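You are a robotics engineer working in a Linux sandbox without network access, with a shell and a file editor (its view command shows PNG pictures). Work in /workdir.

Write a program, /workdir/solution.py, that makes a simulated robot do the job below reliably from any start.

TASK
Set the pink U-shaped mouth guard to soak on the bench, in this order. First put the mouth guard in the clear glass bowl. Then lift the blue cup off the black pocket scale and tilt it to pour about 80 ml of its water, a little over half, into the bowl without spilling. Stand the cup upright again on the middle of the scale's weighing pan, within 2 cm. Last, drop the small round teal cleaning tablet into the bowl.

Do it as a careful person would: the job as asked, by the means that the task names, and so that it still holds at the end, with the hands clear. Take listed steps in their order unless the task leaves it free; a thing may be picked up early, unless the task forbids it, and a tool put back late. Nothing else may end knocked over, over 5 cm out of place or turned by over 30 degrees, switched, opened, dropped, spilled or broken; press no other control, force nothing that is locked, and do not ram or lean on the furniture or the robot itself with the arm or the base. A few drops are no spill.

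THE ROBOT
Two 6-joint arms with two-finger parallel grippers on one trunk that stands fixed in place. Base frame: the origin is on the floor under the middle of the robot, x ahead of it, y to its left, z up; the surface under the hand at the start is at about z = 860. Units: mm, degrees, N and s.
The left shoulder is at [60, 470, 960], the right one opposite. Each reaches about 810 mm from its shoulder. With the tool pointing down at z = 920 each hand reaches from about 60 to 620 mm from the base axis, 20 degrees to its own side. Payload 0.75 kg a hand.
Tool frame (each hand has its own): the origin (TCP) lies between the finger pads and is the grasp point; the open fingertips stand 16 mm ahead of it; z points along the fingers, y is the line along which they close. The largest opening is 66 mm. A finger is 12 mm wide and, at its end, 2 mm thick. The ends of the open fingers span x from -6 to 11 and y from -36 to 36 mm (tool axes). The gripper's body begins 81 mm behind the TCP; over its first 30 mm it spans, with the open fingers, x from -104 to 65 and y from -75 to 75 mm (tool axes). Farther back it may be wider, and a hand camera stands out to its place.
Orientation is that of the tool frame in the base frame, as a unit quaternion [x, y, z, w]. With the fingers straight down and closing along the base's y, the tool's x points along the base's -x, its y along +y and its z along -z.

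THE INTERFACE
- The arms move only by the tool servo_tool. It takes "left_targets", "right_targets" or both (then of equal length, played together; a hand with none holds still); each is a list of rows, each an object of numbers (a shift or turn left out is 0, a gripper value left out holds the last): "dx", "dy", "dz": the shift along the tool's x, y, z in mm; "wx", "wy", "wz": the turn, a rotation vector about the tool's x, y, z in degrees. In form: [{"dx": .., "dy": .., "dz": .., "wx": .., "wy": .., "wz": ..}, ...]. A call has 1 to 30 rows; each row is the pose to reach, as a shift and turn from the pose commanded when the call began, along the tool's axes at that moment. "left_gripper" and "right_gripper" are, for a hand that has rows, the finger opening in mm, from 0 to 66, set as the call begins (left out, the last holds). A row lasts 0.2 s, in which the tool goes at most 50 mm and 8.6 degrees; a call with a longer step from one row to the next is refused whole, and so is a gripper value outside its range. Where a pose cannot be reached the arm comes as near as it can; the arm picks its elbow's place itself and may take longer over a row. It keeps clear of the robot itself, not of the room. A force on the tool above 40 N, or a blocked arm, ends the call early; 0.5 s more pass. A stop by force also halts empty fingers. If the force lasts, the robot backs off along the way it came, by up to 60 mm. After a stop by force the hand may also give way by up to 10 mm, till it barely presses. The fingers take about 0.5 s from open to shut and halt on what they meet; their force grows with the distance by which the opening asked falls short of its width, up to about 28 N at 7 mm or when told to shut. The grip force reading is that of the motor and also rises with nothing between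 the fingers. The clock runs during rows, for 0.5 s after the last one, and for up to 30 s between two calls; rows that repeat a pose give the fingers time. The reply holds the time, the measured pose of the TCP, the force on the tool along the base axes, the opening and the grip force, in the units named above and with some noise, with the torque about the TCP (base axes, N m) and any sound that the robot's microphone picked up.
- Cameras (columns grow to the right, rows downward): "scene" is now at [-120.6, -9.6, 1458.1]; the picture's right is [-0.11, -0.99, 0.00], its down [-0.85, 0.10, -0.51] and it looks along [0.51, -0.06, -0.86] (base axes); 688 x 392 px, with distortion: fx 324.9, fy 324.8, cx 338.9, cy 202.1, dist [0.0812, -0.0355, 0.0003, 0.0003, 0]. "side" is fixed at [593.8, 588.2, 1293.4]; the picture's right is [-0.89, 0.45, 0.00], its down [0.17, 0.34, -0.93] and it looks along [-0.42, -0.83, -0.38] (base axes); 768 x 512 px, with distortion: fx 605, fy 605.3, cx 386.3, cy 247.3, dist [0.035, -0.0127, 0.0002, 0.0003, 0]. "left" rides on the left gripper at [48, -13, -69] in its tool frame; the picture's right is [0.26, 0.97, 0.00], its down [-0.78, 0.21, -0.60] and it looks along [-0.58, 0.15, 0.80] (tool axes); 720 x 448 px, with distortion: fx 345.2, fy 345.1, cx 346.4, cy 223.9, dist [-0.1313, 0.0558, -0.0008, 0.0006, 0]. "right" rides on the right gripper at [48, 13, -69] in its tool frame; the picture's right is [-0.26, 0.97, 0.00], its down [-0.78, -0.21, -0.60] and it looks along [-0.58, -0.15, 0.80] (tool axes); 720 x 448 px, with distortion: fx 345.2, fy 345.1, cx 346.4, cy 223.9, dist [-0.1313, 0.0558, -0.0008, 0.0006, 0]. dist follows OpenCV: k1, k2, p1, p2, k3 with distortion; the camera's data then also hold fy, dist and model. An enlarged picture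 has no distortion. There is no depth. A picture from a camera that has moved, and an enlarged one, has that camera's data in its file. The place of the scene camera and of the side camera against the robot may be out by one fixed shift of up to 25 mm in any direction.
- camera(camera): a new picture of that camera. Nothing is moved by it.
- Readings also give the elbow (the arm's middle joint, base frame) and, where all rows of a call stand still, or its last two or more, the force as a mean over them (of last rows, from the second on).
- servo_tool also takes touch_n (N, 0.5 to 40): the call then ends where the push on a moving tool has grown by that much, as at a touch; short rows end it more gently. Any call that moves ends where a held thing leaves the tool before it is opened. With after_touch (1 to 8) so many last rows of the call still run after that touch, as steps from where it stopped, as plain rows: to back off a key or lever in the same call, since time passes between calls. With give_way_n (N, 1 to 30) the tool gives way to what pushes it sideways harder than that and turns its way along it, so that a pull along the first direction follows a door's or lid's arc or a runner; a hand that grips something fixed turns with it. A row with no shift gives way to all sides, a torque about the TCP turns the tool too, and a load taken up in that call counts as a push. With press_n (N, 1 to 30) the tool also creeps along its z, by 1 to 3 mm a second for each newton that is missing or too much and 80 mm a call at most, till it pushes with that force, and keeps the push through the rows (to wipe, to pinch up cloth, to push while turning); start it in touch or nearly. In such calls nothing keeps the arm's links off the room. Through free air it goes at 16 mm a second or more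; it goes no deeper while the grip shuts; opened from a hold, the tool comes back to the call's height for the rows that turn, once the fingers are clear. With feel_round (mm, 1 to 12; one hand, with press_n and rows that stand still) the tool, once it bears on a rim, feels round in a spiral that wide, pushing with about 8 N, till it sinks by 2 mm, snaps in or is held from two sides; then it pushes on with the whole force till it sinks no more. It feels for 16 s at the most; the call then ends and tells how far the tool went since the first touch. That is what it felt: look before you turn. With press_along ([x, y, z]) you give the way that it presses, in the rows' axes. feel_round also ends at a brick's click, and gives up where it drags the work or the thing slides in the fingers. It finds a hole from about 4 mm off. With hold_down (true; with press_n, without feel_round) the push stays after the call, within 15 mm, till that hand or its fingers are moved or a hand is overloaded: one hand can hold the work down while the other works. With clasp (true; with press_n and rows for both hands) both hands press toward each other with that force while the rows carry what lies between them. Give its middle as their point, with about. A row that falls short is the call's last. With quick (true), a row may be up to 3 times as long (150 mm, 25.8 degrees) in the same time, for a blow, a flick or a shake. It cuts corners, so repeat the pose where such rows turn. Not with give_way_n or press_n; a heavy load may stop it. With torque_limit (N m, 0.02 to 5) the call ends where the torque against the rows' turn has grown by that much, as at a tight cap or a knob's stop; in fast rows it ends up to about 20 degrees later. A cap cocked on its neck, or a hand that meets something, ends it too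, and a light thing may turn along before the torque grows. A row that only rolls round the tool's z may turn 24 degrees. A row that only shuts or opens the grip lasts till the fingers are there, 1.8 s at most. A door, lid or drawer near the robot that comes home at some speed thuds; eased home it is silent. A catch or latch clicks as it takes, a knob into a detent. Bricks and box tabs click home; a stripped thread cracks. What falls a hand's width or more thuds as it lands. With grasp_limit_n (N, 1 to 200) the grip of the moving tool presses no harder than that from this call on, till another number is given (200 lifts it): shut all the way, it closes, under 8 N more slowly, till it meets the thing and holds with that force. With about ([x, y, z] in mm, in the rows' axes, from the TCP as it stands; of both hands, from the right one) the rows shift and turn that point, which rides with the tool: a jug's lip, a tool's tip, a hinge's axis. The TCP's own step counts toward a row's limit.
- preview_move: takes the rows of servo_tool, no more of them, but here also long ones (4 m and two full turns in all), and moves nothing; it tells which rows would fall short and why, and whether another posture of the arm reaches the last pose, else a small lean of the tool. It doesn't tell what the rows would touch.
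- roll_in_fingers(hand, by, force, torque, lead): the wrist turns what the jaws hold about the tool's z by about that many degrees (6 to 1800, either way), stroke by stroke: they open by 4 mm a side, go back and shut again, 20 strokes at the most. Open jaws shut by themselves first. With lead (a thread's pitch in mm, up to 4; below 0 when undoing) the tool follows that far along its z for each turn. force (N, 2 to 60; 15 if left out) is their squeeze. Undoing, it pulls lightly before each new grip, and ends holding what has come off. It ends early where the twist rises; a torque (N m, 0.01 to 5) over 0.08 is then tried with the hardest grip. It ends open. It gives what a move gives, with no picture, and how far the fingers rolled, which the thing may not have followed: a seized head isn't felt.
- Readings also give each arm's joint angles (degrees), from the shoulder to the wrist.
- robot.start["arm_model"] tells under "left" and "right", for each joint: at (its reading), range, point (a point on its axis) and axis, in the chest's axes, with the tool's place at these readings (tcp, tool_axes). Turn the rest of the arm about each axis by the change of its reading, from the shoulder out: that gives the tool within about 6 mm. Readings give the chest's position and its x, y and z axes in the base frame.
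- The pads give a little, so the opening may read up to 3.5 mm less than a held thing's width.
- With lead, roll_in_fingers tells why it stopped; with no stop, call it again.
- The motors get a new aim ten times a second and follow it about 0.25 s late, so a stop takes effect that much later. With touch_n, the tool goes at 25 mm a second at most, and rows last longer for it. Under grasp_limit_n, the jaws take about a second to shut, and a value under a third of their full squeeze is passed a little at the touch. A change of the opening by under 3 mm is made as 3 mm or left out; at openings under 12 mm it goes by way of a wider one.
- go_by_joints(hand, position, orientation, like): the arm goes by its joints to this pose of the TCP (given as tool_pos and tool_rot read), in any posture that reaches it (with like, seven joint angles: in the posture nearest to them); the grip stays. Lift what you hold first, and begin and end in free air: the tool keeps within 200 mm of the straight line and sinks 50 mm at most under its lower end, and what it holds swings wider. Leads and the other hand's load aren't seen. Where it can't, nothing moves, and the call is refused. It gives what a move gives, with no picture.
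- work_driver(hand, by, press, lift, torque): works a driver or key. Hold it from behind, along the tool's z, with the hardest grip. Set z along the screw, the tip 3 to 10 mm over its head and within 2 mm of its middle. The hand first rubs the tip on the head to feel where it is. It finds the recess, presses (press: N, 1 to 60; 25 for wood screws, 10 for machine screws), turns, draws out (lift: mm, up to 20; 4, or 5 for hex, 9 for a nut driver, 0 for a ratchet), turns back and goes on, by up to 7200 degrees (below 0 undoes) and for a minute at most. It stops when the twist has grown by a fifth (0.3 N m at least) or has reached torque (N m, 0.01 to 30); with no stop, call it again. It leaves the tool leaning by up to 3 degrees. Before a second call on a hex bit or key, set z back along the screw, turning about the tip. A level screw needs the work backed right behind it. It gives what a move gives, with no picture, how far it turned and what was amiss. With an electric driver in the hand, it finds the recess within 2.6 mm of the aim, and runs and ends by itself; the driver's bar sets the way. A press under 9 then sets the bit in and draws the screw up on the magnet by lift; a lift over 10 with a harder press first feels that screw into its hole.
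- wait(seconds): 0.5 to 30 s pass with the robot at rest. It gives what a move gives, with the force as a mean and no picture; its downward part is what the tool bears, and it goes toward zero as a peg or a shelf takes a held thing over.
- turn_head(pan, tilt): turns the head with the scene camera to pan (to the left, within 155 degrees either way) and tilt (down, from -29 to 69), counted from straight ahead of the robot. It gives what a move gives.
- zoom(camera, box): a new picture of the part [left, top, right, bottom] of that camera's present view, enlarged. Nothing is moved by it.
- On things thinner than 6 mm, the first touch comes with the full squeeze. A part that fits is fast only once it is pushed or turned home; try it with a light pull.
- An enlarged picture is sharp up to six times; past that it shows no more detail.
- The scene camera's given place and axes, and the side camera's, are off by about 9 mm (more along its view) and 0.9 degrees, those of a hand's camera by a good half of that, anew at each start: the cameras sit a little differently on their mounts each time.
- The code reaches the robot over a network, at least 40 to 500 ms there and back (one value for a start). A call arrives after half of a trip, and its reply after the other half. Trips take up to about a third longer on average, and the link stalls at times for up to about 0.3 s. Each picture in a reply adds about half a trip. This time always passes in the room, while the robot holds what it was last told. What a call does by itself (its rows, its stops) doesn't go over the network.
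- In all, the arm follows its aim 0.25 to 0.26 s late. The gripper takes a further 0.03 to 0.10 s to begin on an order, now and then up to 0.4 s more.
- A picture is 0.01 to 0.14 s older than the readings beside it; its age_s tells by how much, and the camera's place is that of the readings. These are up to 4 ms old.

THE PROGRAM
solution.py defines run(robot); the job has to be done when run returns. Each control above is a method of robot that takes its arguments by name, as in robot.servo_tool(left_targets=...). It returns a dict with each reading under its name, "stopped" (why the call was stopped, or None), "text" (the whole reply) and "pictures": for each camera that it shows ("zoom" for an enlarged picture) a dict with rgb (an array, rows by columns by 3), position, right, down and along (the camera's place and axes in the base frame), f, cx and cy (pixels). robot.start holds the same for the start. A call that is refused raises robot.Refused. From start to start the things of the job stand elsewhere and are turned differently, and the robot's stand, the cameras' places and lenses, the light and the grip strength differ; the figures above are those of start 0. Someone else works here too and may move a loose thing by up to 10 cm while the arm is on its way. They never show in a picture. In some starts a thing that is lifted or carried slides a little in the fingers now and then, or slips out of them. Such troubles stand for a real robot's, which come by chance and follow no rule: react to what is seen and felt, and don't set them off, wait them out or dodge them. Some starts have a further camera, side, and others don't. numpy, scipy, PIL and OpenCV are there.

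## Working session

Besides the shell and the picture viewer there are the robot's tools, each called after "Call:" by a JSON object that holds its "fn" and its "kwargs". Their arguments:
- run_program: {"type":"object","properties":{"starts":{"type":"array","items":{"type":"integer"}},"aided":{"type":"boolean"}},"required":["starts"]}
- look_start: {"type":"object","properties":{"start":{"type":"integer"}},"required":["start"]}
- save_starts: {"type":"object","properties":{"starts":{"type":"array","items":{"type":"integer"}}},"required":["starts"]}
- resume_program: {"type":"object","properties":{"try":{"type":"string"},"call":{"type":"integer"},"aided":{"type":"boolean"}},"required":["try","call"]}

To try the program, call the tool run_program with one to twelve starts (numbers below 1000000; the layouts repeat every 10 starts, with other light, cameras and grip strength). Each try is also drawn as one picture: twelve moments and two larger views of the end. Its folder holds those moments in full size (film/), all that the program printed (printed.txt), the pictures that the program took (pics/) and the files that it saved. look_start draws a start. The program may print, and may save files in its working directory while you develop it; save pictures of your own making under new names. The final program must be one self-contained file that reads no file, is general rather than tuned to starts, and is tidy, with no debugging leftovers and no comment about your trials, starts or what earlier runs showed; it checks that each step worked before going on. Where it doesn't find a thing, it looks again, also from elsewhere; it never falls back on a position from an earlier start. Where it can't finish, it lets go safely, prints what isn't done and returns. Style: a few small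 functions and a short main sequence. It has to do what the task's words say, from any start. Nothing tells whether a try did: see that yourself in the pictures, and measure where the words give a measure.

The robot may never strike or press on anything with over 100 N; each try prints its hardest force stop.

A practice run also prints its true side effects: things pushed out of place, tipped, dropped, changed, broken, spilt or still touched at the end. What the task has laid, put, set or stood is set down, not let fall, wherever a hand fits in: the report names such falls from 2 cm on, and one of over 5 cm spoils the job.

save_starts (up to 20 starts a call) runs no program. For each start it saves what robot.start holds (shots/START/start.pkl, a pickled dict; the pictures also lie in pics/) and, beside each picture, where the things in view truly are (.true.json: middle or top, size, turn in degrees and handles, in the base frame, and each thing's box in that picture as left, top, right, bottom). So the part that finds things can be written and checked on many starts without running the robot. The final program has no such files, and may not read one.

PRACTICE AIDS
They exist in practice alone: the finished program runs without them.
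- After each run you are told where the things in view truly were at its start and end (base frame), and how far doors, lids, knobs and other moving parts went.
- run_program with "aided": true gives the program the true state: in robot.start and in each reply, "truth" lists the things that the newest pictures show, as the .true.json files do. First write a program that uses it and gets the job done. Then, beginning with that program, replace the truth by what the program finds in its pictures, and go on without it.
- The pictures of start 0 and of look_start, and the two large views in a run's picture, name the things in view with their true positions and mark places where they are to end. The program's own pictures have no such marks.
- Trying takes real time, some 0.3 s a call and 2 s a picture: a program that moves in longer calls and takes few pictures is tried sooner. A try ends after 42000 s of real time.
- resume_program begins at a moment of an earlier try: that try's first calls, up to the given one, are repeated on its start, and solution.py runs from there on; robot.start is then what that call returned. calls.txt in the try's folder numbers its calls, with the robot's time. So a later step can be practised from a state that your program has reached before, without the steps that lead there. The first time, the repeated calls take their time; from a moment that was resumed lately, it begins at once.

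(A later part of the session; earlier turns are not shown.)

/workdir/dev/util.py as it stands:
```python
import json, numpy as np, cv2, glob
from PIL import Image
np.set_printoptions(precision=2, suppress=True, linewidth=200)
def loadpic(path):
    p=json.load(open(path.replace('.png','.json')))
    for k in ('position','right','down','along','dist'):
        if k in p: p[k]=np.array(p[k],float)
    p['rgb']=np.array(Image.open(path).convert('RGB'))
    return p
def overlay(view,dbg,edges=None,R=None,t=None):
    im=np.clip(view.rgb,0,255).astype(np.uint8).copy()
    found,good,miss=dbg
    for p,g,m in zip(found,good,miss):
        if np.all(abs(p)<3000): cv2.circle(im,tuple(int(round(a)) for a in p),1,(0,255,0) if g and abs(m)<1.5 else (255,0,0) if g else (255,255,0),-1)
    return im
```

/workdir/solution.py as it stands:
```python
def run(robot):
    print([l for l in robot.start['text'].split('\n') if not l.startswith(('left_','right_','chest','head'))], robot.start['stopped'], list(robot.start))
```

View /tmp/m.png

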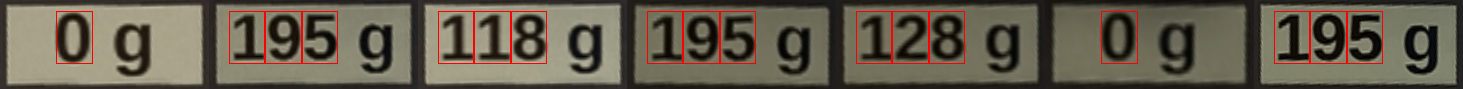

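```bash
cd /workdir && ls && cat mk.sh && cat dev/main.py
```

```text
dev
mk.sh
mont.py
pics
runs
shots
solution.py
start0
tools_common.py
#!/bin/bash
# mk.sh [final] : build solution.py
cd /workdir; python3 - "$@" <<'P'
import sys
s=open('dev/main.py').read().replace('@@FIGURES@@',open('dev/figures.txt').read())
if sys.argv[1:]!=['final']: s+=open('dev/wrap.py').read()+''.join('\n'+a for a in sys.argv[1:])+'\n'
open('solution.py','w').write(s)
P
python3 -c "import solution"
"""Sets a mouth guard to soak: guard into the bowl, 80 ml from the cup, cup back on the scale, tablet into the bowl.

The head camera finds the things and reads the scale; the hand cameras guide the last part of each reach.
Units are mm, degrees and grams, in the base frame.
"""
from collections import namedtuple

import cv2
import numpy as np
from scipy.spatial.transform import Rotation

UP, LEVEL = np.array([0.0, 0.0, 1.0]), np.eye(3)
BENCH, PAN = 860.0, 879.0
WORK_AREA = np.array([400.0, -40.0, BENCH])
TIPS = 16.0                      # how far the fingertips stand ahead of the TCP
SIDE_PITCH = 35.0                # how far the hand points down while it holds the cup upright
WATER, LEAST_WATER = 80, 69      # grams to pour, and the least that counts as that
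TILT_BY_WEIGHT = (62, 72, 85, 99, 115, 127, 155, 180, 202, 236), (85, 80, 76, 72, 68.3, 65.8, 60, 55, 50, 40)

# A flat thing: its hue against the bench (log red/green + j log blue/green), its sides and the height of its middle.
Patch = namedtuple("Patch", "name hue sides z")
GUARD = Patch("the mouth guard", 0.30 + 0.10j, (39, 56), BENCH + 5)
TABLET = Patch("the tablet", -0.65 + 0.04j, (19, 21), BENCH + 4)
DISPLAY = Patch("the scale's display", -0.13 + 0j, (20, 50), PAN - 2)

# How dark the figures 0 to 9 of the display are, in 8 rows of 6 cells.
FIGURES = """@@FIGURES@@""".split()


class Trouble(Exception):
    """A step did not go as it should."""


def check(condition, complaint):
    if not condition:
        raise Trouble(complaint)


# ---------------------------------------------------------------- geometry

def turn(vector):
    return Rotation.from_rotvec(vector, degrees=True).as_matrix()


def unit(v):
    return v / np.linalg.norm(v, axis=-1, keepdims=True)


def apart(a, b):
    return np.linalg.norm((a - b)[..., :2], axis=-1)


def grid(*spans):
    """All shifts within the (half width, step) of each axis."""
    return np.stack(np.meshgrid(*[np.arange(-half, half + 0.1, step) for half, step in spans]), -1).reshape(-1, 3)


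def cone(foot, top, height):
    angles = np.linspace(0, 2 * np.pi, 48, endpoint=False)
    return np.array([[r * np.cos(a), r * np.sin(a), z] for r, z in ((foot, 0), (top, height)) for a in angles])


CUP, BOWL = cone(30, 36, 95), cone(45, 58, 51)


# ---------------------------------------------------------------- pictures

class View:
    """A picture with its camera: maps between pixels and the base frame."""

    def __init__(self, picture):
        self.rgb = picture["rgb"].astype(np.float32)
        self.size = np.array(self.rgb.shape[1::-1])
        self.place = np.array(picture["position"], float)
        self.axes = Rotation.from_matrix(np.column_stack([picture[k] for k in ("right", "down", "along")])).as_matrix()
        self.f = np.array([picture["f"], picture.get("fy", picture["f"])])
        self.middle = np.array([picture["cx"], picture["cy"]])
        self.dist = np.array(picture.get("dist", np.zeros(5)), float)

    def pixels(self, points):
        local = (points - self.place) @ self.axes
        xy = local[..., :2] / np.maximum(local[..., 2:], 1.0)
        r2 = np.minimum((xy ** 2).sum(-1, keepdims=True), 2.0)
        k1, k2, p1, p2, _ = self.dist
        skew = 2 * xy * (xy @ [p2, p1])[..., None] + r2 * [p2, p1]
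        return (xy * (1 + k1 * r2 + k2 * r2 ** 2) + skew) * self.f + self.middle

    def points(self, pixels, z):
        xy = cv2.undistortPoints(((pixels - self.middle) / self.f)[:, None], np.eye(3), self.dist)[:, 0]
        rays = np.column_stack([xy, np.ones(len(xy))]) @ self.axes.T
        return self.place + rays * (z - self.place[2]) / np.minimum(rays[:, 2:], -0.05)

    def per_mm(self, place):
        return self.f[0] / np.linalg.norm(place - self.place)

    def shades(self):
        """The hue and the log brightness of each pixel, both counted from the bench's."""
        red, green, blue = np.log(cv2.GaussianBlur(self.rgb, (0, 0), 0.8) + 8).transpose(2, 0, 1)
        bench = green >= np.median(green)
        red, blue, green = (image - np.median(image[bench]) for image in (red - green, blue - green, green))
        return red + 1j * blue, green


def sample(image, pixels):
    return cv2.remap(image, np.float32(pixels), None, cv2.INTER_LINEAR, borderValue=np.nan)


def find_patch(view, patch, near, reach, rise=0.0):
    """The points of the flat thing within reach of a place whose colour and size fit best."""
    hue, light = view.shades()
    likeness = hue / patch.hue
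    mask = (likeness.real - abs(likeness.imag) > 0.45) & (abs(likeness) < 2) & (light > -1.6)
    _, labels, stats, _ = cv2.connectedComponentsWithStats(np.uint8(mask))
    best, found = 0.35, None
    for label in 1 + np.flatnonzero(stats[1:, cv2.CC_STAT_AREA] > 30):
        points = view.points(np.argwhere(labels == label)[:, ::-1], patch.z + rise)
        sides = np.sort(cv2.minAreaRect(np.float32(points[:, :2]))[1])
        misfit = abs(np.log(sides / patch.sides + 1e-6)).max()
        if misfit < best and apart(points.mean(0), near) < reach:
            best, found = misfit, points
    check(found is not None, patch.name + " is not to be seen")
    return found


def outline(view, body, R, t):
    """The edges (pairs of body points) that bound a convex body in the picture."""
    local = (body @ R.T + t - view.place) @ view.axes
    hull = cv2.convexHull(np.float32(local[:, :2] / np.maximum(local[:, 2:], 1.0)), returnPoints=False)[:, 0]
    return np.stack([body[hull], body[np.roll(hull, -1)]], 1)


def spread(view, edges, R, t, count):
    """Body points spread evenly along the edges, with their pixels and outward normals."""
    along = edges[:, 1] - edges[:, 0]
    ends = np.cumsum(np.linalg.norm(along, axis=1))
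    way = (np.arange(count) + 0.5) * ends[-1] / count
    i = np.searchsorted(ends, way)
    points = edges[i, 1] - unit(along[i]) * (ends[i] - way)[:, None]
    pixels = view.pixels(points @ R.T + t)
    tangents = unit(view.pixels((points + 0.1 * unit(along[i])) @ R.T + t) - pixels + 1e-9)
    return points, pixels, tangents[:, ::-1] * [1, -1]


def search(view, image, body, R, t, shifts, gap):
    """Of the shifted places of a body, the one where the image falls off all along its outline."""
    points, _, normals = spread(view, outline(view, body, R, t), R, t, 60)
    across = normals * gap * view.per_mm(t)
    image = cv2.GaussianBlur(image, (5, 5), 0)
    scores = []
    for part in np.array_split(shifts, len(shifts) // 20000 + 1):
        pixels = view.pixels(points @ R.T + t + part[:, None])
        fall = sample(image, pixels - across) - sample(image, pixels + across)
        scores.extend(np.nansum(np.clip(fall, -1, 1), axis=1))
    return t + shifts[np.argmax(scores)]


def fit(view, image, edges_at, R, t, reaches, slack, least):
    """Moves a body till its edges lie where the image falls off. Gives its pose and the share of edge that fits."""
    image, slack, x = cv2.GaussianBlur(image, (7, 7), 1.2), np.array(slack, float), np.zeros(6)
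    for reach in np.array(reaches) * view.per_mm(t):
        now = turn(x[:3]) @ R, t + x[3:]
        points, pixels, normals = spread(view, edges_at(*now), *now, 240)
        steps = np.arange(-np.ceil(max(reach, 3)), np.ceil(max(reach, 3)) + 0.1, 0.5)
        profiles = sample(image, pixels[:, None] + steps[:, None] * normals[:, None])
        fall = np.nan_to_num(-np.gradient(profiles, 0.5, axis=1))
        k = np.clip((fall * (1 - 0.4 * (steps / steps[-1]) ** 2)).argmax(1), 1, len(steps) - 2)
        a, b, c = (fall[np.arange(len(k)), k + j] for j in (-1, 0, 1))
        found = pixels + normals * (steps[k] + 0.25 * np.clip((a - c) / (a - 2 * b + c - 1e-9), -2, 2))[:, None]

        def misses(x):
            moved = view.pixels(points @ (turn(x[:3]) @ R).T + t + x[3:])
            return ((moved - found) * normals).sum(1) * (b > least)

        soft = max(0.5, 0.2 * reach)
        for _ in range(5):
            miss = misses(x)
            slopes = np.column_stack([(misses(x + d) - miss) / 0.01 for d in 0.01 * np.eye(6)])
            weights = 0.25 / (soft ** 2 + miss ** 2) / (1 + (miss / (3 * soft)) ** 2)
            x = x - np.linalg.solve(slopes.T * weights @ slopes + np.diag(slack ** -2),
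                                    slopes.T @ (weights * miss) + x / slack ** 2)
    return turn(x[:3]) @ R, t + x[3:], np.mean((b > least) & (abs(misses(x)) < 1.5))


def see_cup(view, R, t, reach):
    """The pose of the cup (its axes and the middle of its foot) near the one expected."""
    blueness = (view.rgb[..., 2] - view.rgb[..., 0]) / 40
    t = search(view, blueness, CUP, R, t, grid((reach, 3), (reach, 3), (reach * 0.6, reach * 0.3)) @ view.axes.T, 3)
    R, t, share = fit(view, blueness, lambda *pose: outline(view, CUP, *pose), R, t,
                      (8, 5, 3, 2, 1), (3, 3, 3, 20, 20, 20), 0.035)
    check(share > 0.25, "the cup is not to be seen")
    return R, t


def see_bowl(view, near, reach):
    """The middle of the bowl's foot. Glass shows as a little bluer and darker than the bench behind it."""
    hue, light = view.shades()
    glass = np.float32((hue.imag - hue.real - 0.15 * light) / 0.025)
    glass[(abs(hue) > 0.12) | (light < -1.1)] = np.nan
    t = search(view, glass, BOWL, LEVEL, near, grid((reach, 4), (reach, 4), (0, 1)), 4)
    t = search(view, glass, BOWL, LEVEL, t, grid((16, 2), (16, 2), (12, 4)), 2.5)
    _, t, share = fit(view, glass, lambda *pose: outline(view, BOWL, *pose), LEVEL, t,
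                      (4, 3, 2, 1.5), (2, 2, 2, 15, 15, 8), 0.13)
    check(share > 0.2, "the bowl is not to be seen")
    return t


def display_pose(points):
    """The middle of the scale's display, and the ways to its right and to its top."""
    middle, sides, angle = cv2.minAreaRect(np.float32(points[:, :2]))
    right = turn(UP * (angle if sides[0] > sides[1] else angle + 90))[:, 0]
    right = right * -np.sign(right[1])
    return np.array([*middle, DISPLAY.z]), right, np.cross(UP, right)


def figure_at(view, middle, right, top):
    """The 8 by 6 cells of the figure that stands at this place of the display."""
    across, down = np.meshgrid(np.linspace(-4.4, 4.4, 24), np.linspace(-6.5, 6.5, 32))
    ink = -sample(view.rgb.mean(2), view.pixels(middle + across[..., None] * right - down[..., None] * top))
    cells = cv2.resize(ink, (6, 8), interpolation=cv2.INTER_AREA).ravel()
    return unit(cells - cells.mean())


def read_display(view, middle, right, top):
    """The grams that the scale shows; its text is centred."""
    figures = np.array([list(map(int, cells)) for cells in FIGURES], float)
    figures = unit(figures - figures.mean(1, keepdims=True))
    for count in (3, 2):
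        places = [middle + right * (9.1 * (i - (count - 1) / 2) - 7.4) + top * 1.6 for i in range(count)]
        matches = np.array([[figures @ figure_at(view, place + shift, right, top) for place in places]
                            for shift in grid((1, 0.5), (1, 0.5), (0, 1))]).max(0)
        if matches.max(1).min() > 0.85:
            return int("".join(map(str, matches.argmax(1))))
    raise Trouble("the scale cannot be read")


def finger_edges(width):
    corners = np.array([[14.2, 15.5, -15.3], [7.7, 2.1, 16.1], [7.7, 0, 16.1], [-2.1, 0, 16.1], [-18.5, 4.5, -30.3]])
    one = (corners + [0, width / 2, 0])[[[1, 0], [3, 2], [4, 3]]]
    return np.concatenate([one, one[:, ::-1] * [1, -1, 1]])


# ---------------------------------------------------------------- the robot

class Head:
    """The head camera. Its places are true among themselves, but lie a little off from where the arms feel them."""

    def __init__(self, robot):
        self.robot, self.rise, self.pan = robot, 0.0, None

    def face(self, pan):
        if pan != self.pan:
            self.robot.turn_head(pan=pan, tilt=48)
            self.wide, self.pan = View(self.robot.camera(camera="scene")["pictures"]["scene"]), pan

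    def look(self, place, radius):
        half = self.wide.per_mm(place) * radius * self.wide.size / self.wide.size[1]
        middle = np.clip(self.wide.pixels(place - self.rise * UP), half, self.wide.size - half)
        box = [*map(float, middle - half), *map(float, middle + half)]
        view = View(self.robot.zoom(camera="scene", box=box)["pictures"]["zoom"])
        view.place[2] += self.rise
        return view

    def survey(self, find):
        """What find makes of the work area; where it fails, the head looks to either side as well."""
        for pan in (0, -20, 20):
            self.face(pan)
            try:
                return find(self.look(WORK_AREA + [0, 9 * pan, 0], 250))
            except Trouble as trouble:
                last = trouble
        raise last

    def patch(self, patch):
        def find(view):
            near = find_patch(view, patch, WORK_AREA, 430).mean(0)
            return find_patch(self.look(near, 80), patch, near, 30)
        return self.survey(find)

    def bowl_near(self, near, reach):
        return see_bowl(self.look(near + 25 * UP, 75 + 0.7 * reach), near, reach)

    def bowl(self):
        return self.survey(lambda view: self.bowl_near(see_bowl(view, WORK_AREA, 300), 24))

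    def scale(self):
        """The middle of the weighing pan, the cup's foot and the grams shown."""
        def find(view):
            near = find_patch(view, DISPLAY, WORK_AREA, 430).mean(0)
            view = self.look(near, 75)
            middle, right, top = display_pose(find_patch(view, DISPLAY, near, 30))
            pan = middle + 14.5 * right + 64.4 * top + 2 * UP
            _, foot = see_cup(self.look(pan + 45 * UP, 100), LEVEL, pan, 48)
            return pan, foot, read_display(view, middle, right, top)
        return self.survey(find)


class Arm:
    """An arm with its camera. A pose is x, y, z, pitch and roll; the hand's heading follows from its place."""

    def __init__(self, robot, side, yaw):
        self.robot, self.side, self.yaw = robot, side, yaw
        self.shoulder = np.add(robot.start["chest position"], robot.start["arm_model"][side]["point"][1])
        self.bench = BENCH
        self.note(robot.start)
        view = View(robot.start["pictures"][side])
        R, t, _ = fit(view, -view.rgb.mean(2), lambda *_: finger_edges(self.width), self.rot, self.pos,
                      (12, 8, 4, 2, 1, 0.5), (0.35, 0.35, 0.35, 6, 6, 6), 4)
        self.mount = R.T @ view.axes, R.T @ (view.place - t)

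    def note(self, reply):
        self.pos, self.width = np.array(reply[self.side + "_tool_pos"]), reply[self.side + "_width"]
        self.rot = Rotation.from_quat(reply[self.side + "_tool_rot"]).as_matrix()

    def axes(self, place, pitch=-90, roll=0):
        """The tool's axes; by default a level frame: ahead, left, up. The yaw keeps the wrist off its dead point."""
        x, y, _ = place - self.shoulder
        heading = np.degrees(np.arctan2(y, x)) + self.yaw
        return Rotation.from_euler("ZYZ", [heading, 90 + pitch, roll], degrees=True).as_matrix()

    def steepest(self, place):
        """The steepest pitch at which the arm reaches this place."""
        for pitch in range(90, 24, -1):
            if np.linalg.norm(place - 200 * self.axes(place, pitch)[:, 2] - self.shoulder) < 588:
                return pitch
        raise Trouble("a thing is out of reach")

    def look(self):
        view = View(self.robot.camera(camera=self.side)["pictures"][self.side])
        view.axes, view.place = self.rot @ self.mount[0], self.pos + self.rot @ self.mount[1]
        return view

    def park(self):
        """Goes by the joints to a place beside the work area, out of the head's sight."""
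        place = self.shoulder + [240, 0, 190]
        self.goal, self.goal_axes = np.array([*place, 90, 0]), self.axes(place, 90)
        self.note(self.robot.go_by_joints(hand=self.side, position=place.tolist(), like=[0, 0, 0, 80, 0, 100, 0],
                                          orientation=Rotation.from_matrix(self.goal_axes).as_quat().tolist()))

    def play(self, poses, grip=None, **options):
        """Goes through the poses, one a row. With touch_n it ends at a touch."""
        if grip is not None:
            options[self.side + "_gripper"] = grip
        for first in range(0, len(poses), 30):
            rows = []
            for pose in poses[first:first + 30]:
                axes = self.axes(pose[:3], *pose[3:])
                spin = Rotation.from_matrix(self.goal_axes.T @ axes).as_rotvec(degrees=True)
                shift = (pose - self.goal)[:3] @ self.goal_axes
                rows.append(dict(zip(("dx", "dy", "dz", "wx", "wy", "wz"), map(float, [*shift, *spin]))))
            reply = self.robot.servo_tool(**{self.side + "_targets": rows}, **options)
            self.note(reply)
            if reply["stopped"] or "out of reach" in reply["text"]:
                self.adopt()
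                return check("touch_n" in options and reply["stopped"], "the %s arm was held up" % self.side)
            self.goal, self.goal_axes = pose, axes

    def adopt(self):
        """Takes the measured pose as the commanded one, as the robot does after a stop."""
        frame = self.axes(self.pos)
        ahead, _, up = self.rot[:, 2] @ frame
        pitch = np.degrees(np.arctan2(-up, ahead))
        x, y, _ = self.rot[:, 0] @ self.axes(self.pos, pitch)
        self.goal, self.goal_axes = np.array([*self.pos, pitch, np.degrees(np.arctan2(y, x))]), self.rot

    def move(self, place=None, pitch=None, roll=None, step=25, **options):
        goal = np.array([*(self.goal[:3] if place is None else place),
                         self.goal[3] if pitch is None else pitch, self.goal[4] if roll is None else roll])
        way = goal - self.goal
        count = int(np.ceil(max(1, np.linalg.norm(way[:3]) / step, abs(way[3:]).sum() / 4.5)))
        self.play([self.goal + way * i / count for i in range(1, count + 1)], **options)

    def shift(self, way, **options):
        self.move(self.goal[:3] + way, **options)

    def steer(self, place, pitch=None, roll=None, step=8, **options):
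        """Moves so that the reading, which trails the command, comes to this place."""
        self.move(self.goal[:3] + place - self.pos, pitch, roll, step, **options)

    def grip(self, width, force=200):
        self.play([self.goal, self.goal], grip=width, grasp_limit_n=force)

    def holds(self, least, most):
        self.note(self.robot.wait(seconds=0.5))
        return least < self.width < most


# ---------------------------------------------------------------- the mouth guard and the tablet

def pinch(arm, patch, spot, front, depth):
    """Picks a flat thing off the bench by its foremost part, of this depth, closing the fingers along front."""
    x, y, _ = front @ arm.axes(spot, 90)
    roll = (np.degrees(np.arctan2(-x, y)) + 90) % 180 - 90
    arm.move(spot + 150 * UP, min(arm.steepest(spot + 150 * UP), 90), roll, grip=40)
    for look, height in enumerate((90, 58, 36, 28, 28, 28, 28, 28, 28)):
        points = find_patch(arm.look(), patch, spot, 45 if look else 90, arm.bench - BENCH)
        spot = points[points @ front > (points @ front).max() - depth].mean(0)
        if look > 3 and apart(spot, arm.pos) < 2.5:
            break
        arm.steer(spot + height * UP, arm.steepest(spot + height * UP))
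    check(apart(spot, arm.pos) < 6, "the hand does not come over " + patch.name)
    arm.steer(np.array([*spot[:2], arm.bench + TIPS - 14]), step=2, touch_n=8)
    arm.bench = np.clip(arm.pos[2] - TIPS, BENCH - 8, BENCH + 8)
    arm.grip(0, 15)
    arm.taken = arm.pos, *arm.goal[3:]
    arm.shift(125 * UP, pitch=arm.steepest(spot + 150 * UP), step=15)


def let_go_in_bowl(arm, bowl, roll, widths, tcp_for):
    """Carries what the hand holds into the bowl and opens there; tcp_for(axes) is the TCP's place from its foot."""
    pitch = arm.steepest(bowl + 14 * arm.axes(bowl)[:, 0] + 85 * UP)
    axes = arm.axes(bowl, pitch, roll)
    arm.move(bowl + 60 * UP - 100 * axes[:, 2], pitch, roll)
    bowl = see_bowl(arm.look(), bowl, 48)
    arm.steer(bowl + 60 * UP - 75 * axes[:, 2])
    place = see_bowl(arm.look(), bowl, 16) + tcp_for(axes)
    check(arm.holds(*widths), "it slipped out of the fingers")
    for height in (50, 18, 0):
        arm.steer(place + height * UP, step=6)
    arm.grip(arm.width + 12)
    arm.shift(45 * UP - 30 * axes[:, 2], step=8)
    arm.shift(40 * UP - 50 * axes[:, 2])


def front_of(points):
    """The way from a U's open side, the longest edge of its hull, to its bend."""
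    hull = points[cv2.convexHull(np.float32(points[:, :2]), returnPoints=False)[:, 0]]
    edges = np.roll(hull, -1, axis=0) - hull
    longest = np.linalg.norm(edges, axis=1).argmax()
    across = np.cross(UP, unit(edges[longest]))
    return across * np.sign(across @ (points.mean(0) - hull[longest]))


class Job:
    """The three steps. Each looks how things stand, says True if it is done, and else has a go at it."""

    def __init__(self, robot):
        self.head, self.left, self.right = Head(robot), Arm(robot, "left", -20), Arm(robot, "right", 0)
        self.full, self.miss = None, np.zeros(3)
        self.left.park()
        self.right.park()

    def level_head(self):
        """The cup's size tells how high the head camera truly is."""
        self.head.rise += PAN - self.head.scale()[1][2]
        return True

    def put_guard_in(self):
        arm, bowl, widths = self.right, self.head.bowl(), (5, 20)
        if not arm.holds(*widths):
            points = self.head.patch(GUARD)
            if apart(points.mean(0), bowl) < 42:
                return True
            front = front_of(points)
            pinch(arm, GUARD, points.mean(0) + 12 * front, front, 9)
            self.ends = -37 * np.sign(front @ arm.rot[:, 1])
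            check(arm.holds(*widths), "the mouth guard is not in the fingers")

        def tcp_for(axes):
            lowest = min((axes @ [0, y, TIPS])[2] for y in (0, self.ends))
            return 13 * arm.axes(bowl)[:, 0] + (10 - lowest) * UP
        let_go_in_bowl(arm, bowl, -90 * np.sign(self.ends), widths, tcp_for)

    def drop_tablet_in(self):
        arm, bowl, widths = self.right, self.head.bowl(), (12, 24)
        if not arm.holds(*widths):
            spot = self.head.patch(TABLET).mean(0)
            if apart(spot, bowl) < 48:
                return True
            pinch(arm, TABLET, spot, arm.axes(spot)[:, 1], 30)
            check(arm.holds(*widths), "the tablet is not in the fingers")
        let_go_in_bowl(arm, bowl, 0, widths, lambda axes: 36 * UP - 14 * axes[:, 2])

    def pour_water(self):
        pan, foot, grams = self.head.scale()
        self.full = self.full or grams
        poured = self.full - grams
        if poured:
            print("The scale shows %d g less, with the cup %.0f mm off the middle." % (poured, apart(foot, pan)))
            self.miss += (foot - pan) * [1, 1, 0]
        if poured >= LEAST_WATER and apart(foot, pan) < 12:
            return True
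        bowl = self.head.bowl()
        cup = HeldCup(self.left, foot)
        try:
            cup.lift()
            if poured < LEAST_WATER:
                for _ in range(3):
                    cup.hover(bowl, self.full - WATER)
                    bowl, before = self.head.bowl_near(bowl, 120), bowl
                    if apart(bowl, before) < 15:
                        break
                cup.pour(bowl, grams, self.full - WATER)
        finally:
            cup.stand(pan - self.miss)


# ---------------------------------------------------------------- the cup

class HeldCup:
    """The cup, gripped from the side near its foot. Places given to it are the head's."""

    def __init__(self, arm, foot):
        """Reaches round the cup and grips it, looking anew before each step."""
        self.arm = arm
        frame = arm.axes(foot)
        arm.move(foot + frame @ [-100, 0, 170], grip=66)
        arm.move(foot + frame @ [-100, 0, 45], SIDE_PITCH, step=20)
        arm.move(roll=-15)       # the wrist's play now lies as it will in the pour
        R, t = see_cup(arm.look(), LEVEL, foot, 48)
        self.up = R[:, 2] @ arm.axes(arm.pos)
        self.axis = UP @ arm.axes(foot, SIDE_PITCH)
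        for back, rise in ((75, 28), (56, 18), (42, 11), (30, 6)):
            frame = arm.axes(t)
            arm.steer(t + R[:, 2] * (20 + rise) - back * frame[:, 0], *(self.attitude(t, R[:, 2]) if back > 50 else ()))
            R, t = see_cup(arm.look(), R, t, 18)
        check(abs((t + 20 * R[:, 2] - arm.pos) @ arm.axes(t)[:, 1]) < 4, "the fingers are not in line with the cup")
        arm.steer(t + 22 * R[:, 2] - 15 * frame[:, 0], step=5)
        arm.steer(t + 20 * R[:, 2], step=5)
        arm.grip(0, 20)
        self.offset, self.stood = t - foot, R[:, 2]
        self.axes, self.foot = arm.rot.T @ R, (t - arm.pos) @ arm.rot

    def attitude(self, place, up):
        """The pitch and roll that set the cup's axis along up."""
        ahead, left, _ = np.degrees((up - self.arm.axes(place, SIDE_PITCH) @ self.axis) @ self.arm.axes(place))
        return SIDE_PITCH + ahead, -left / np.cos(np.radians(SIDE_PITCH))

    def look(self):
        """Measures how the cup sits in the fingers now."""
        arm = self.arm
        R, t = see_cup(arm.look(), arm.rot @ self.axes, arm.pos + arm.rot @ self.foot, 12)
        self.axes, self.axis, self.foot = arm.rot.T @ R, R[:, 2] @ arm.rot, (t - arm.pos) @ arm.rot

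    def lift(self):
        check(self.arm.holds(50, 65), "the cup is not in the fingers")
        self.arm.shift(135 * UP, step=10)
        check(self.arm.holds(50, 65), "the cup slipped out of the fingers")
        self.look()

    def roll_for(self, tilt, place, axes):
        """How far a hand at this place, with these axes, has to roll to tilt the cup by so much."""
        rolls = np.arange(0, -140, -0.1)
        cosines = turn(np.outer(rolls, UP)) @ self.axis @ axes.T @ self.arm.axes(place) @ self.up
        return rolls[np.argmax(cosines < np.cos(np.radians(tilt)))]

    def pouring_place(self, bowl, grams):
        """Where the TCP must be for the lip to end low over the bowl, a little short of its middle."""
        tilt, place = np.interp(grams, *TILT_BY_WEIGHT), bowl
        for _ in range(5):
            axes = self.arm.axes(place, SIDE_PITCH)
            axes = axes @ turn(UP * self.roll_for(tilt, place, axes))
            axis = axes @ self.axis
            lip = axes @ self.foot + 95 * axis + 36 * unit(axis * axis[2] - UP)
            place = bowl + self.offset + 74 * UP - 15 * unit(axis * [1, 1, 0]) - lip
        return place

    def hover(self, bowl, grams):
        self.arm.move(self.pouring_place(bowl, grams) + 100 * UP, SIDE_PITCH, 0, step=15)

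    def pour(self, bowl, grams, wanted):
        """Tilts briskly, since a trickle would run down the cup's wall, till the cup weighs what is wanted."""
        arm = self.arm
        self.look()
        place = self.pouring_place(bowl, wanted)
        ready = self.roll_for(min(np.interp(grams, *TILT_BY_WEIGHT) - 14, 50), place, arm.axes(place, SIDE_PITCH))
        arm.move(place + 45 * UP, step=10)
        arm.move(place + 25 * UP, roll=ready)
        self.look()
        arm.steer(self.pouring_place(bowl, wanted))
        rolls = ready + self.roll_for(np.interp(wanted, *TILT_BY_WEIGHT), arm.pos, arm.rot) * np.linspace(0, 1, 6)
        try:
            arm.play([np.array([*arm.goal[:4], roll]) for roll in (*rolls[1:], *[rolls[-1]] * 5, *rolls[::-1])])
        finally:
            arm.shift(40 * UP, roll=0)
            arm.shift(60 * UP, step=15)

    def stand(self, pan):
        """Stands the cup on this place, lets go and draws the hand back level, so that it can't take the cup along."""
        arm, foot = self.arm, pan + self.offset
        if arm.pos[2] > foot[2] + 60:
            arm.move(foot + 135 * UP, step=15)
            self.look()
            attitude = self.attitude(foot, self.stood)
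            place = foot - arm.axes(foot, *attitude) @ self.foot
            arm.move(place + 32 * UP, *attitude, step=10)
            for height in (12, 3, -2):
                arm.steer(place + height * UP, step=4)
        arm.grip(66)
        arm.shift(arm.axes(foot) @ [-50, 0, 8], step=5)


# ---------------------------------------------------------------- the sequence

def clear(arm):
    """Takes the hand up and away; a hand that points ahead draws back first."""
    if arm.pos[2] < BENCH + 220:
        if arm.pos[2] < BENCH + 120 and arm.goal[3] < 42:
            arm.shift(arm.axes(arm.pos) @ [-55, 0, 20], step=10)
        arm.move(np.array([*(arm.pos - 30 * arm.axes(arm.pos)[:, 0])[:2], BENCH + 200]), arm.goal[3])
        arm.park()


def run(robot):
    job = Job(robot)
    steps = [(job.level_head, "finding the scale"), (job.put_guard_in, "putting the mouth guard in the bowl"),
             (job.pour_water, "pouring the water"), (job.drop_tablet_in, "dropping the tablet in the bowl")]
    for index, (step, name) in enumerate(steps):
        for _ in range(6):
            try:
                if step():
                    break
            except (Trouble, robot.Refused) as trouble:
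                print("Trouble in %s: %s." % (name, trouble))
            clear(job.left)
            clear(job.right)
        else:
            print("Not done: " + ", ".join(name for _, name in steps[index:]) + ".")
            return
    print("Done.")
```

```bash
cd /workdir && cat dev/wrap.py && cat dev/figs.py && cat dev/labels.txt && cat dev/figures.txt | cut -c1-200
```

```text
# ===== development wrapper
import pickle as _pk, sys as _sys, builtins as _bi, traceback as _tb
np.set_printoptions(precision=1, suppress=True, linewidth=220)
_S = dict(log=None, n=0, T={}, time=0)
def _log(*a):
    if _S['log']: _bi.print(*a, file=_S['log'], flush=True)
def print(*a):
    _bi.print(*a); _log('>>', *a)
def _who(d=2):
    f = _sys._getframe(d); out = []
    while f and len(out) < 2:
        if f.f_code.co_name not in ('play', 'move', 'shift', 'steer', 'grip', '_play', 'run', '_call', '<lambda>', 'look', 'w', 'find', 'survey'): out.append(f.f_code.co_name)
        f = f.f_back
    return out[0]
_NAMES = {'mouth guard': 'g', 'cleaning tablet': 't', 'rinse cup': 'c', 'glass blending bowl': 'b', 'pocket scale pan': 'p'}
class _Spy:
    def __init__(s, r): s.r = r; s.start = r.start; s.Refused = r.Refused
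    def __getattr__(s, k):
        def _call(**kw):
            r = getattr(s.r, k)(**kw); _S['n'] += 1; _S['last'] = r; _S['time'] = r.get('time', _S['time'])
            if r.get('stopped'): _log('   STOPPED', r['stopped'][:110])
            for l in r['text'].split('\n'):
                if 'out of reach' in l or 'sound' in l or 'hear' in l or 'left the' in l: _log('   TEXT', l[:150])
            for x in r.get('truth') or []:
                n = _NAMES.get(x['name'])
                if n:
                    c = np.array(x.get('centre', x.get('top')), float)
                    if n not in _S['T'] or np.linalg.norm(c - _S['T'][n]) > 2.5: _log('      true', n, c, 'tilt', x['tilt'], '#%d' % _S['n'])
                    if n not in _S['T'] or np.linalg.norm(c - _S['T'][n]) > 2.5: _S['T'][n] = c
            return r
        return _call
_play0 = Arm.play
def _play(s, poses, grip=None, **o):
    try: _play0(s, poses, grip, **o)
    finally: _log('#%d' % _S['n'], s.side[0], _who(), 'pos', s.pos, 'att', s.goal[3:], 'lag', s.goal[:3] - s.pos, 'w', s.width, 'F', np.array(_S['last'][s.side + '_force']).round())
Arm.play = _play
_fit0 = fit
def fit(*a):
    R, t, q = _fit0(*a); _log('  #%d fit' % _S['n'], _who(), t, 'axis', R[:, 2] * 57.3, 'q %.2f' % q); return R, t, q
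def _rec(name):
    f = globals()[name]
    def w(view, *a):
        item = dict(view=dict(view.__dict__, rgb=np.uint8(view.rgb)), args=[tuple(x) if isinstance(x, Patch) else x for x in a], out=None)
        try:
            item['out'] = f(view, *a)
            if name == 'find_patch': _log('  #%d patch' % _S['n'], a[0].name[4:10], item['out'].mean(0), np.sort(cv2.minAreaRect(np.float32(item['out'][:, :2]))[1]))
            return item['out']
        finally:
            if _S['log']: _pk.dump(item, open('v%03d_%s.pkl' % (_S['n'], name), 'wb'))
    globals()[name] = w
for _n in ('find_patch', 'see_cup', 'see_bowl', 'read_display'): _rec(_n)
_run0 = run
def run(robot):
    _S['log'] = open('log.txt', 'w')
    try: _run0(_Spy(robot))
    except Exception: _log(_tb.format_exc()); raise
# build digit templates from labelled display pictures
import sys,pickle,glob; sys.path.insert(0,'/workdir/dev')
from util import loadpic
src=open('/workdir/dev/main.py').read().replace('@@FIGURES@@','0'); exec(src)
def getview(f):
    if f.endswith('png'): return View(loadpic(f))
    d=pickle.load(open(f,'rb'))
    if 'pictures' in d: return View(d['pictures']['zoom'])
    v=View.__new__(View); v.__dict__=d['view']; v.rgb=np.float32(v.rgb); return v
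if __name__=='__main__':
    L=[l.split() for l in open('/workdir/dev/labels.txt')]; acc={}; ims=[]
    for f,txt in L:
        v=getview('/workdir/runs/'+f)
        for _ in range(2):
            P=find_patch(v,DISPLAY,WORK_AREA,600); sides=np.sort(cv2.minAreaRect(np.float32(P[:,:2]))[1])
            if 'read_display' not in f: v.place[2]=DISPLAY.z+(v.place[2]-DISPLAY.z)*(49.8/sides[1]) if _==0 else v.place[2]
        m,r,t=display_pose(P); n=len(txt)
        a,d=np.meshgrid(np.linspace(-26,26,209),np.linspace(-11,11,89)); im=np.uint8(np.nan_to_num(sample(v.rgb,v.pixels(m+a[...,None]*r-d[...,None]*t))))
        for i,ch in enumerate(txt):
            x=9.1*(i-(n-1)/2)-7.4; acc.setdefault(int(ch),[]).append(figure_at(v,m+r*x+t*1.6,r,t))
            cv2.rectangle(im,(int(104+4*(x-4.4)),int(44-4*8.1)),(int(104+4*(x+4.4)),int(44+4*4.9)),(255,0,0),1)
        ims.append(im); print(txt,sides.round(1),end=' ')
    out=[]
    for k in range(10):
        c=np.mean(acc[k],0) if k in acc else np.random.RandomState(k).rand(48)
        out.append(''.join(str(int(round(x))) for x in 9*(c-c.min())/np.ptp(c)))
    print({k:len(x) for k,x in sorted(acc.items())})
    open('/workdir/dev/figures.txt','w').write('\n'+'\n'.join('    '+' '.join(out[i:i+2]) for i in range(0,10,2))+'\n')
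    ims=ims[-8:]; cv2.imwrite('/tmp/m.png',cv2.resize(np.hstack(ims),None,fx=1,fy=1)[...,::-1])
007_start2/pics/067_zoom.png 0
008_start2/pics/006_zoom.png 195
008_start2/pics/048_zoom.png 118
009_start21/z_scale0.pkl 195
009_start21/z_scale1.pkl 128
009_start21/z_cup_back.pkl 0
009_start20/z_scale0.pkl 195

    157631584782761393850294850293770392386760024310 002311168920133910003910003910003910167964122222
    013321187693241184000582016720176100498775112221 563588120404626505242641573239968831653244234852
    959762902472891504094978215174595115564646723562 133432296552291111397882131186230086287782012210
    837015543547556974870677651932692656832376394360 074795402467302824905925815764243438735243634748
    124421286693392194168771383384481076287683002210 013310286681491084392296068685120083187770012200
```

```bash
cd /workdir && ./mk.sh
```

```text
(no output)
```

Call:
{"fn": "run_program", "kwargs": {"starts": [2], "aided": true}}

```text
start 2: the program crashed; ended at 2 s after 1 calls; force stops 0; side effects: none; picture: runs/011_start2/film.png
truly, at the start (base frame, mm): mouth guard middle [246.0, -172.0, 865.0], turned -150.0 degrees; glass blending bowl middle [393.0, -142.0, 885.0], turned 46.0 degrees; rinse cup middle [376.0, 159.0, 927.0], turned -90.0 degrees; pocket scale pan top [376.0, 159.0, 879.0], turned -90.0 degrees; cleaning tablet middle [316.0, -249.0, 864.0], turned -151.0 degrees; tare button middle [312.0, 125.0, 879.0], slid to -0.0 (shut 0.0, open 3.0); pocket scale middle [356.0, 159.0, 869.0], turned -90.0 degrees; battery test button middle [531.0, -289.0, 883.0], slid to -0.0 (shut 0.0, open 3.0); lipstick cap middle [546.0, 117.0, 910.0], turned -90.0 degrees; lipstick middle [546.0, 117.0, 893.0], turned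 -90.0 degrees; battery tester middle [564.0, -268.0, 877.0], turned -90.0 degrees; bronzer compact lid middle [546.0, 17.0, 872.0], turned to -0.0 degrees (shut 0.0, open 120.0); sunday morning lid middle [515.0, -383.0, 884.0], turned to -0.0 degrees (shut 0.0, open 110.0); bronzer compact middle [546.0, 17.0, 864.0], turned -90.0 degrees; monday morning lid middle [515.0, -409.0, 884.0], turned to -0.0 degrees (shut 0.0, open 110.0); aa battery middle [624.0, -170.0, 866.0], turned -90.0 degrees
truly, at the end (base frame, mm): mouth guard middle [246.0, -172.0, 865.0], turned -150.0 degrees; glass blending bowl middle [393.0, -142.0, 885.0], turned 46.0 degrees; rinse cup middle [376.0, 159.0, 927.0], turned -90.0 degrees; pocket scale pan top [376.0, 159.0, 879.0], turned -90.0 degrees; cleaning tablet middle [316.0, -249.0, 864.0], turned -151.0 degrees; distilled water bottle cap middle [549.0, 477.0, 1021.0], turned -90.0 degrees; distilled water bottle middle [549.0, 477.0, 943.0], turned -90.0 degrees; battery test button middle [531.0, -289.0, 883.0], slid to -0.0 (shut 0.0, open 3.0); silver ring middle [520.0, 398.0, 867.0], turned -90.0 degrees; battery tester middle [564.0, -268.0, 877.0], turned -90.0 degrees; sunday morning lid middle [515.0, -383.0, 884.0], turned to -0.0 degrees (shut 0.0, open 110.0); gold ring middle [550.0, 397.0, 866.0], turned -90.0 degrees; jewelry dish middle [538.0, 357.0, 868.0], turned -90.0 degrees; press-on nail strip middle [539.0, 587.0, 866.0], turned -90.0 degrees; tare button middle [312.0, 125.0, 879.0], slid to -0.0 (shut 0.0, open 3.0); bangle middle [538.0, 335.0, 867.0], turned -90.0 degrees
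truly, parts that move: tare button slides from 0 (shut) to 3 (open) mm: -0 at the start, -0 to -0 on the way, -0 at the end; battery test button slides from 0 (shut) to 3 (open) mm: -0 at the start, -0 to -0 on the way, -0 at the end; bronzer compact lid turns from 0 (shut) to 120 (open) degrees: -0 at the start, -0 to -0 on the way, -0 at the end; sunday morning lid turns from 0 (shut) to 110 (open) degrees: -0 at the start, -0 to -0 on the way, -0 at the end; monday morning lid turns from 0 (shut) to 110 (open) degrees: -0 at the start, -0 to -0 on the way, -0 at the end
Traceback (most recent call last):
  File "solution.py", line 682, in run
    try: _run0(_Spy(robot))
         ~~~~~^^^^^^^^^^^^^
  File "solution.py", line 610, in run
    job = Job(robot)
  File "solution.py", line 445, in __init__
    self.left.park()
    ~~~~~~~~~~~~~~^^
  File "solution.py", line 342, in park
    self.note(self.robot.go_by_joints(hand=self.side, position=place.tolist(), like=[0, 0, 0, 80, 0, 100, 0],
              ~~~~~~~~~~~~~~~~~~~~~~~^^^^^^^^^^^^^^^^^^^^^^^^^^^^^^^^^^^^^^^^^^^^^^^^^^^^^^^^^^^^^^^^^^^^^^^^
  File "solution.py", line 655, in _call
    if n not in _S['T'] or np.linalg.norm(c - _S['T'][n]) > 2.5: _log('      true', n, c, 'tilt', x['tilt'], '#%d' % _S['n'])
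                                                                                                  ~^^^^^^^^
KeyError: 'tilt'
```

```bash
cd /workdir && sed -i "s/x\['tilt'\]/x.get('tilt', '')/" dev/wrap.py && ./mk.sh && cat shots/2/pics/000_scene.true.json | head -c 900
```

```text
{"time_s": 0.0, "things": [{"name": "mouth guard", "centre": [246.0, -172.0, 865.0], "size": [55.0, 42.0, 10.0], "yaw": -150.0, "tilt": 0, "foot_top_z": [860.0, 870.0], "box": [365, 214, 386, 233]}, {"name": "glass blending bowl", "centre": [393.0, -142.0, 885.0], "size": [116.0, 116.0, 51.0], "yaw": 46.0, "tilt": 0, "foot_top_z": [860.0, 911.0], "box": [331, 160, 372, 195]}, {"name": "rinse cup", "centre": [376.0, 159.0, 927.0], "size": [72.0, 68.0, 95.0], "yaw": -90.0, "tilt": 0, "foot_top_z": [879.0, 974.0], "box": [219, 166, 257, 209]}, {"name": "pocket scale pan", "top": [376.0, 159.0, 879.0], "size": [86.0, 78.0], "yaw": -90.0}, {"name": "cleaning tablet", "centre": [316.0, -249.0, 864.0], "size": [20.0, 20.0, 8.0], "yaw": -151.0, "tilt": 0, "foot_top_z": [860.0, 868.0], "box": [391, 197, 397, 204]}, {"name": "tare button", "centre": [312.0, 125.0, 879.0], "handles": [[312.0, 125.0
```

Call:
{"fn": "run_program", "kwargs": {"starts": [2], "aided": true}}

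```text
start 2: the program ran to its end; ended at 121 s after 149 calls; force stops 1, the hardest at 47 N; side effects: rinse cup tipped; spilled 17 ml or g; rinse cup is still touched; something was spilt; picture: runs/012_start2/film.png
truly, at the start (base frame, mm): mouth guard middle [246.0, -172.0, 865.0], turned -150.0 degrees; glass blending bowl middle [393.0, -142.0, 885.0], turned 46.0 degrees; rinse cup middle [376.0, 159.0, 927.0], turned -90.0 degrees; pocket scale pan top [376.0, 159.0, 879.0], turned -90.0 degrees; cleaning tablet middle [316.0, -249.0, 864.0], turned -151.0 degrees; tare button middle [312.0, 125.0, 879.0], slid to -0.0 (shut 0.0, open 3.0); pocket scale middle [356.0, 159.0, 869.0], turned -90.0 degrees; battery test button middle [531.0, -289.0, 883.0], slid to -0.0 (shut 0.0, open 3.0); lipstick cap middle [546.0, 117.0, 910.0], turned -90.0 degrees; lipstick middle [546.0, 117.0, 893.0], turned -90.0 degrees; battery tester middle [564.0, -268.0, 877.0], turned -90.0 degrees; bronzer compact lid middle [546.0, 17.0, 872.0], turned to -0.0 degrees (shut 0.0, open 120.0); sunday morning lid middle [515.0, -383.0, 884.0], turned to -0.0 degrees (shut 0.0, open 110.0); bronzer compact middle [546.0, 17.0, 864.0], turned -90.0 degrees; monday morning lid middle [515.0, -409.0, 884.0], turned to -0.0 degrees (shut 0.0, open 110.0); aa battery middle [624.0, -170.0, 866.0], turned -90.0 degrees
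truly, at the end (base frame, mm): mouth guard middle [400.0, -145.0, 870.0], turned 134.0 degrees; glass blending bowl middle [398.0, -141.0, 885.0], turned 49.0 degrees; rinse cup middle [323.0, 463.0, 1159.0], turned -49.0 degrees; pocket scale pan top [376.0, 159.0, 879.0], turned -90.0 degrees; cleaning tablet middle [316.0, -249.0, 864.0], turned -151.0 degrees; distilled water bottle cap middle [549.0, 477.0, 1021.0], turned -90.0 degrees; distilled water bottle middle [549.0, 477.0, 943.0], turned -90.0 degrees; wednesday morning lid middle [515.0, -462.0, 884.0], turned to -0.0 degrees (shut 0.0, open 110.0); thursday morning lid middle [515.0, -489.0, 884.0], turned to -0.0 degrees (shut 0.0, open 110.0); tuesday morning lid middle [515.0, -436.0, 884.0], turned to -0.0 degrees (shut 0.0, open 110.0); friday morning lid middle [514.0, -515.0, 884.0], turned to -0.0 degrees (shut 0.0, open 110.0); monday morning lid middle [515.0, -409.0, 884.0], turned to -0.0 degrees (shut 0.0, open 110.0); saturday morning lid middle [514.0, -541.0, 884.0], turned to -0.0 degrees (shut 0.0, open 110.0); sunday morning lid middle [515.0, -383.0, 884.0], turned to -0.0 degrees (shut 0.0, open 110.0); morning pill organizer middle [517.0, -462.0, 871.0], turned -90.0 degrees; silver ring middle [520.0, 398.0, 867.0], turned -90.0 degrees
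truly, parts that move: tare button slides from 0 (shut) to 3 (open) mm: -0 at the start, -0 to -0 on the way, -0 at the end; battery test button slides from 0 (shut) to 3 (open) mm: -0 at the start, -0 to -0 on the way, -0 at the end; bronzer compact lid turns from 0 (shut) to 120 (open) degrees: -0 at the start, -0 to -0 on the way, -0 at the end; sunday morning lid turns from 0 (shut) to 110 (open) degrees: -0 at the start, -0 to -0 on the way, -0 at the end; monday morning lid turns from 0 (shut) to 110 (open) degrees: -0 at the start, -0 to -0 on the way, -0 at the end; wednesday morning lid turns from 0 (shut) to 110 (open) degrees: -0 at the start, -0 to -0 on the way, -0 at the end; thursday morning lid turns from 0 (shut) to 110 (open) degrees: -0 at the start, -0 to -0 on the way, -0 at the end; tuesday morning lid turns from 0 (shut) to 110 (open) degrees: -0 at the start, -0 to -0 on the way, -0 at the end
Trouble in pouring the water: the left arm was held up.
Trouble in pouring the water: the scale's display is not to be seen.
Trouble in pouring the water: the cup is not to be seen.
Trouble in pouring the water: the scale's display is not to be seen.
Trouble in pouring the water: the scale's display is not to be seen.
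Trouble in pouring the water: the scale's display is not to be seen.
Not done: pouring the water, dropping the tablet in the bowl.
```

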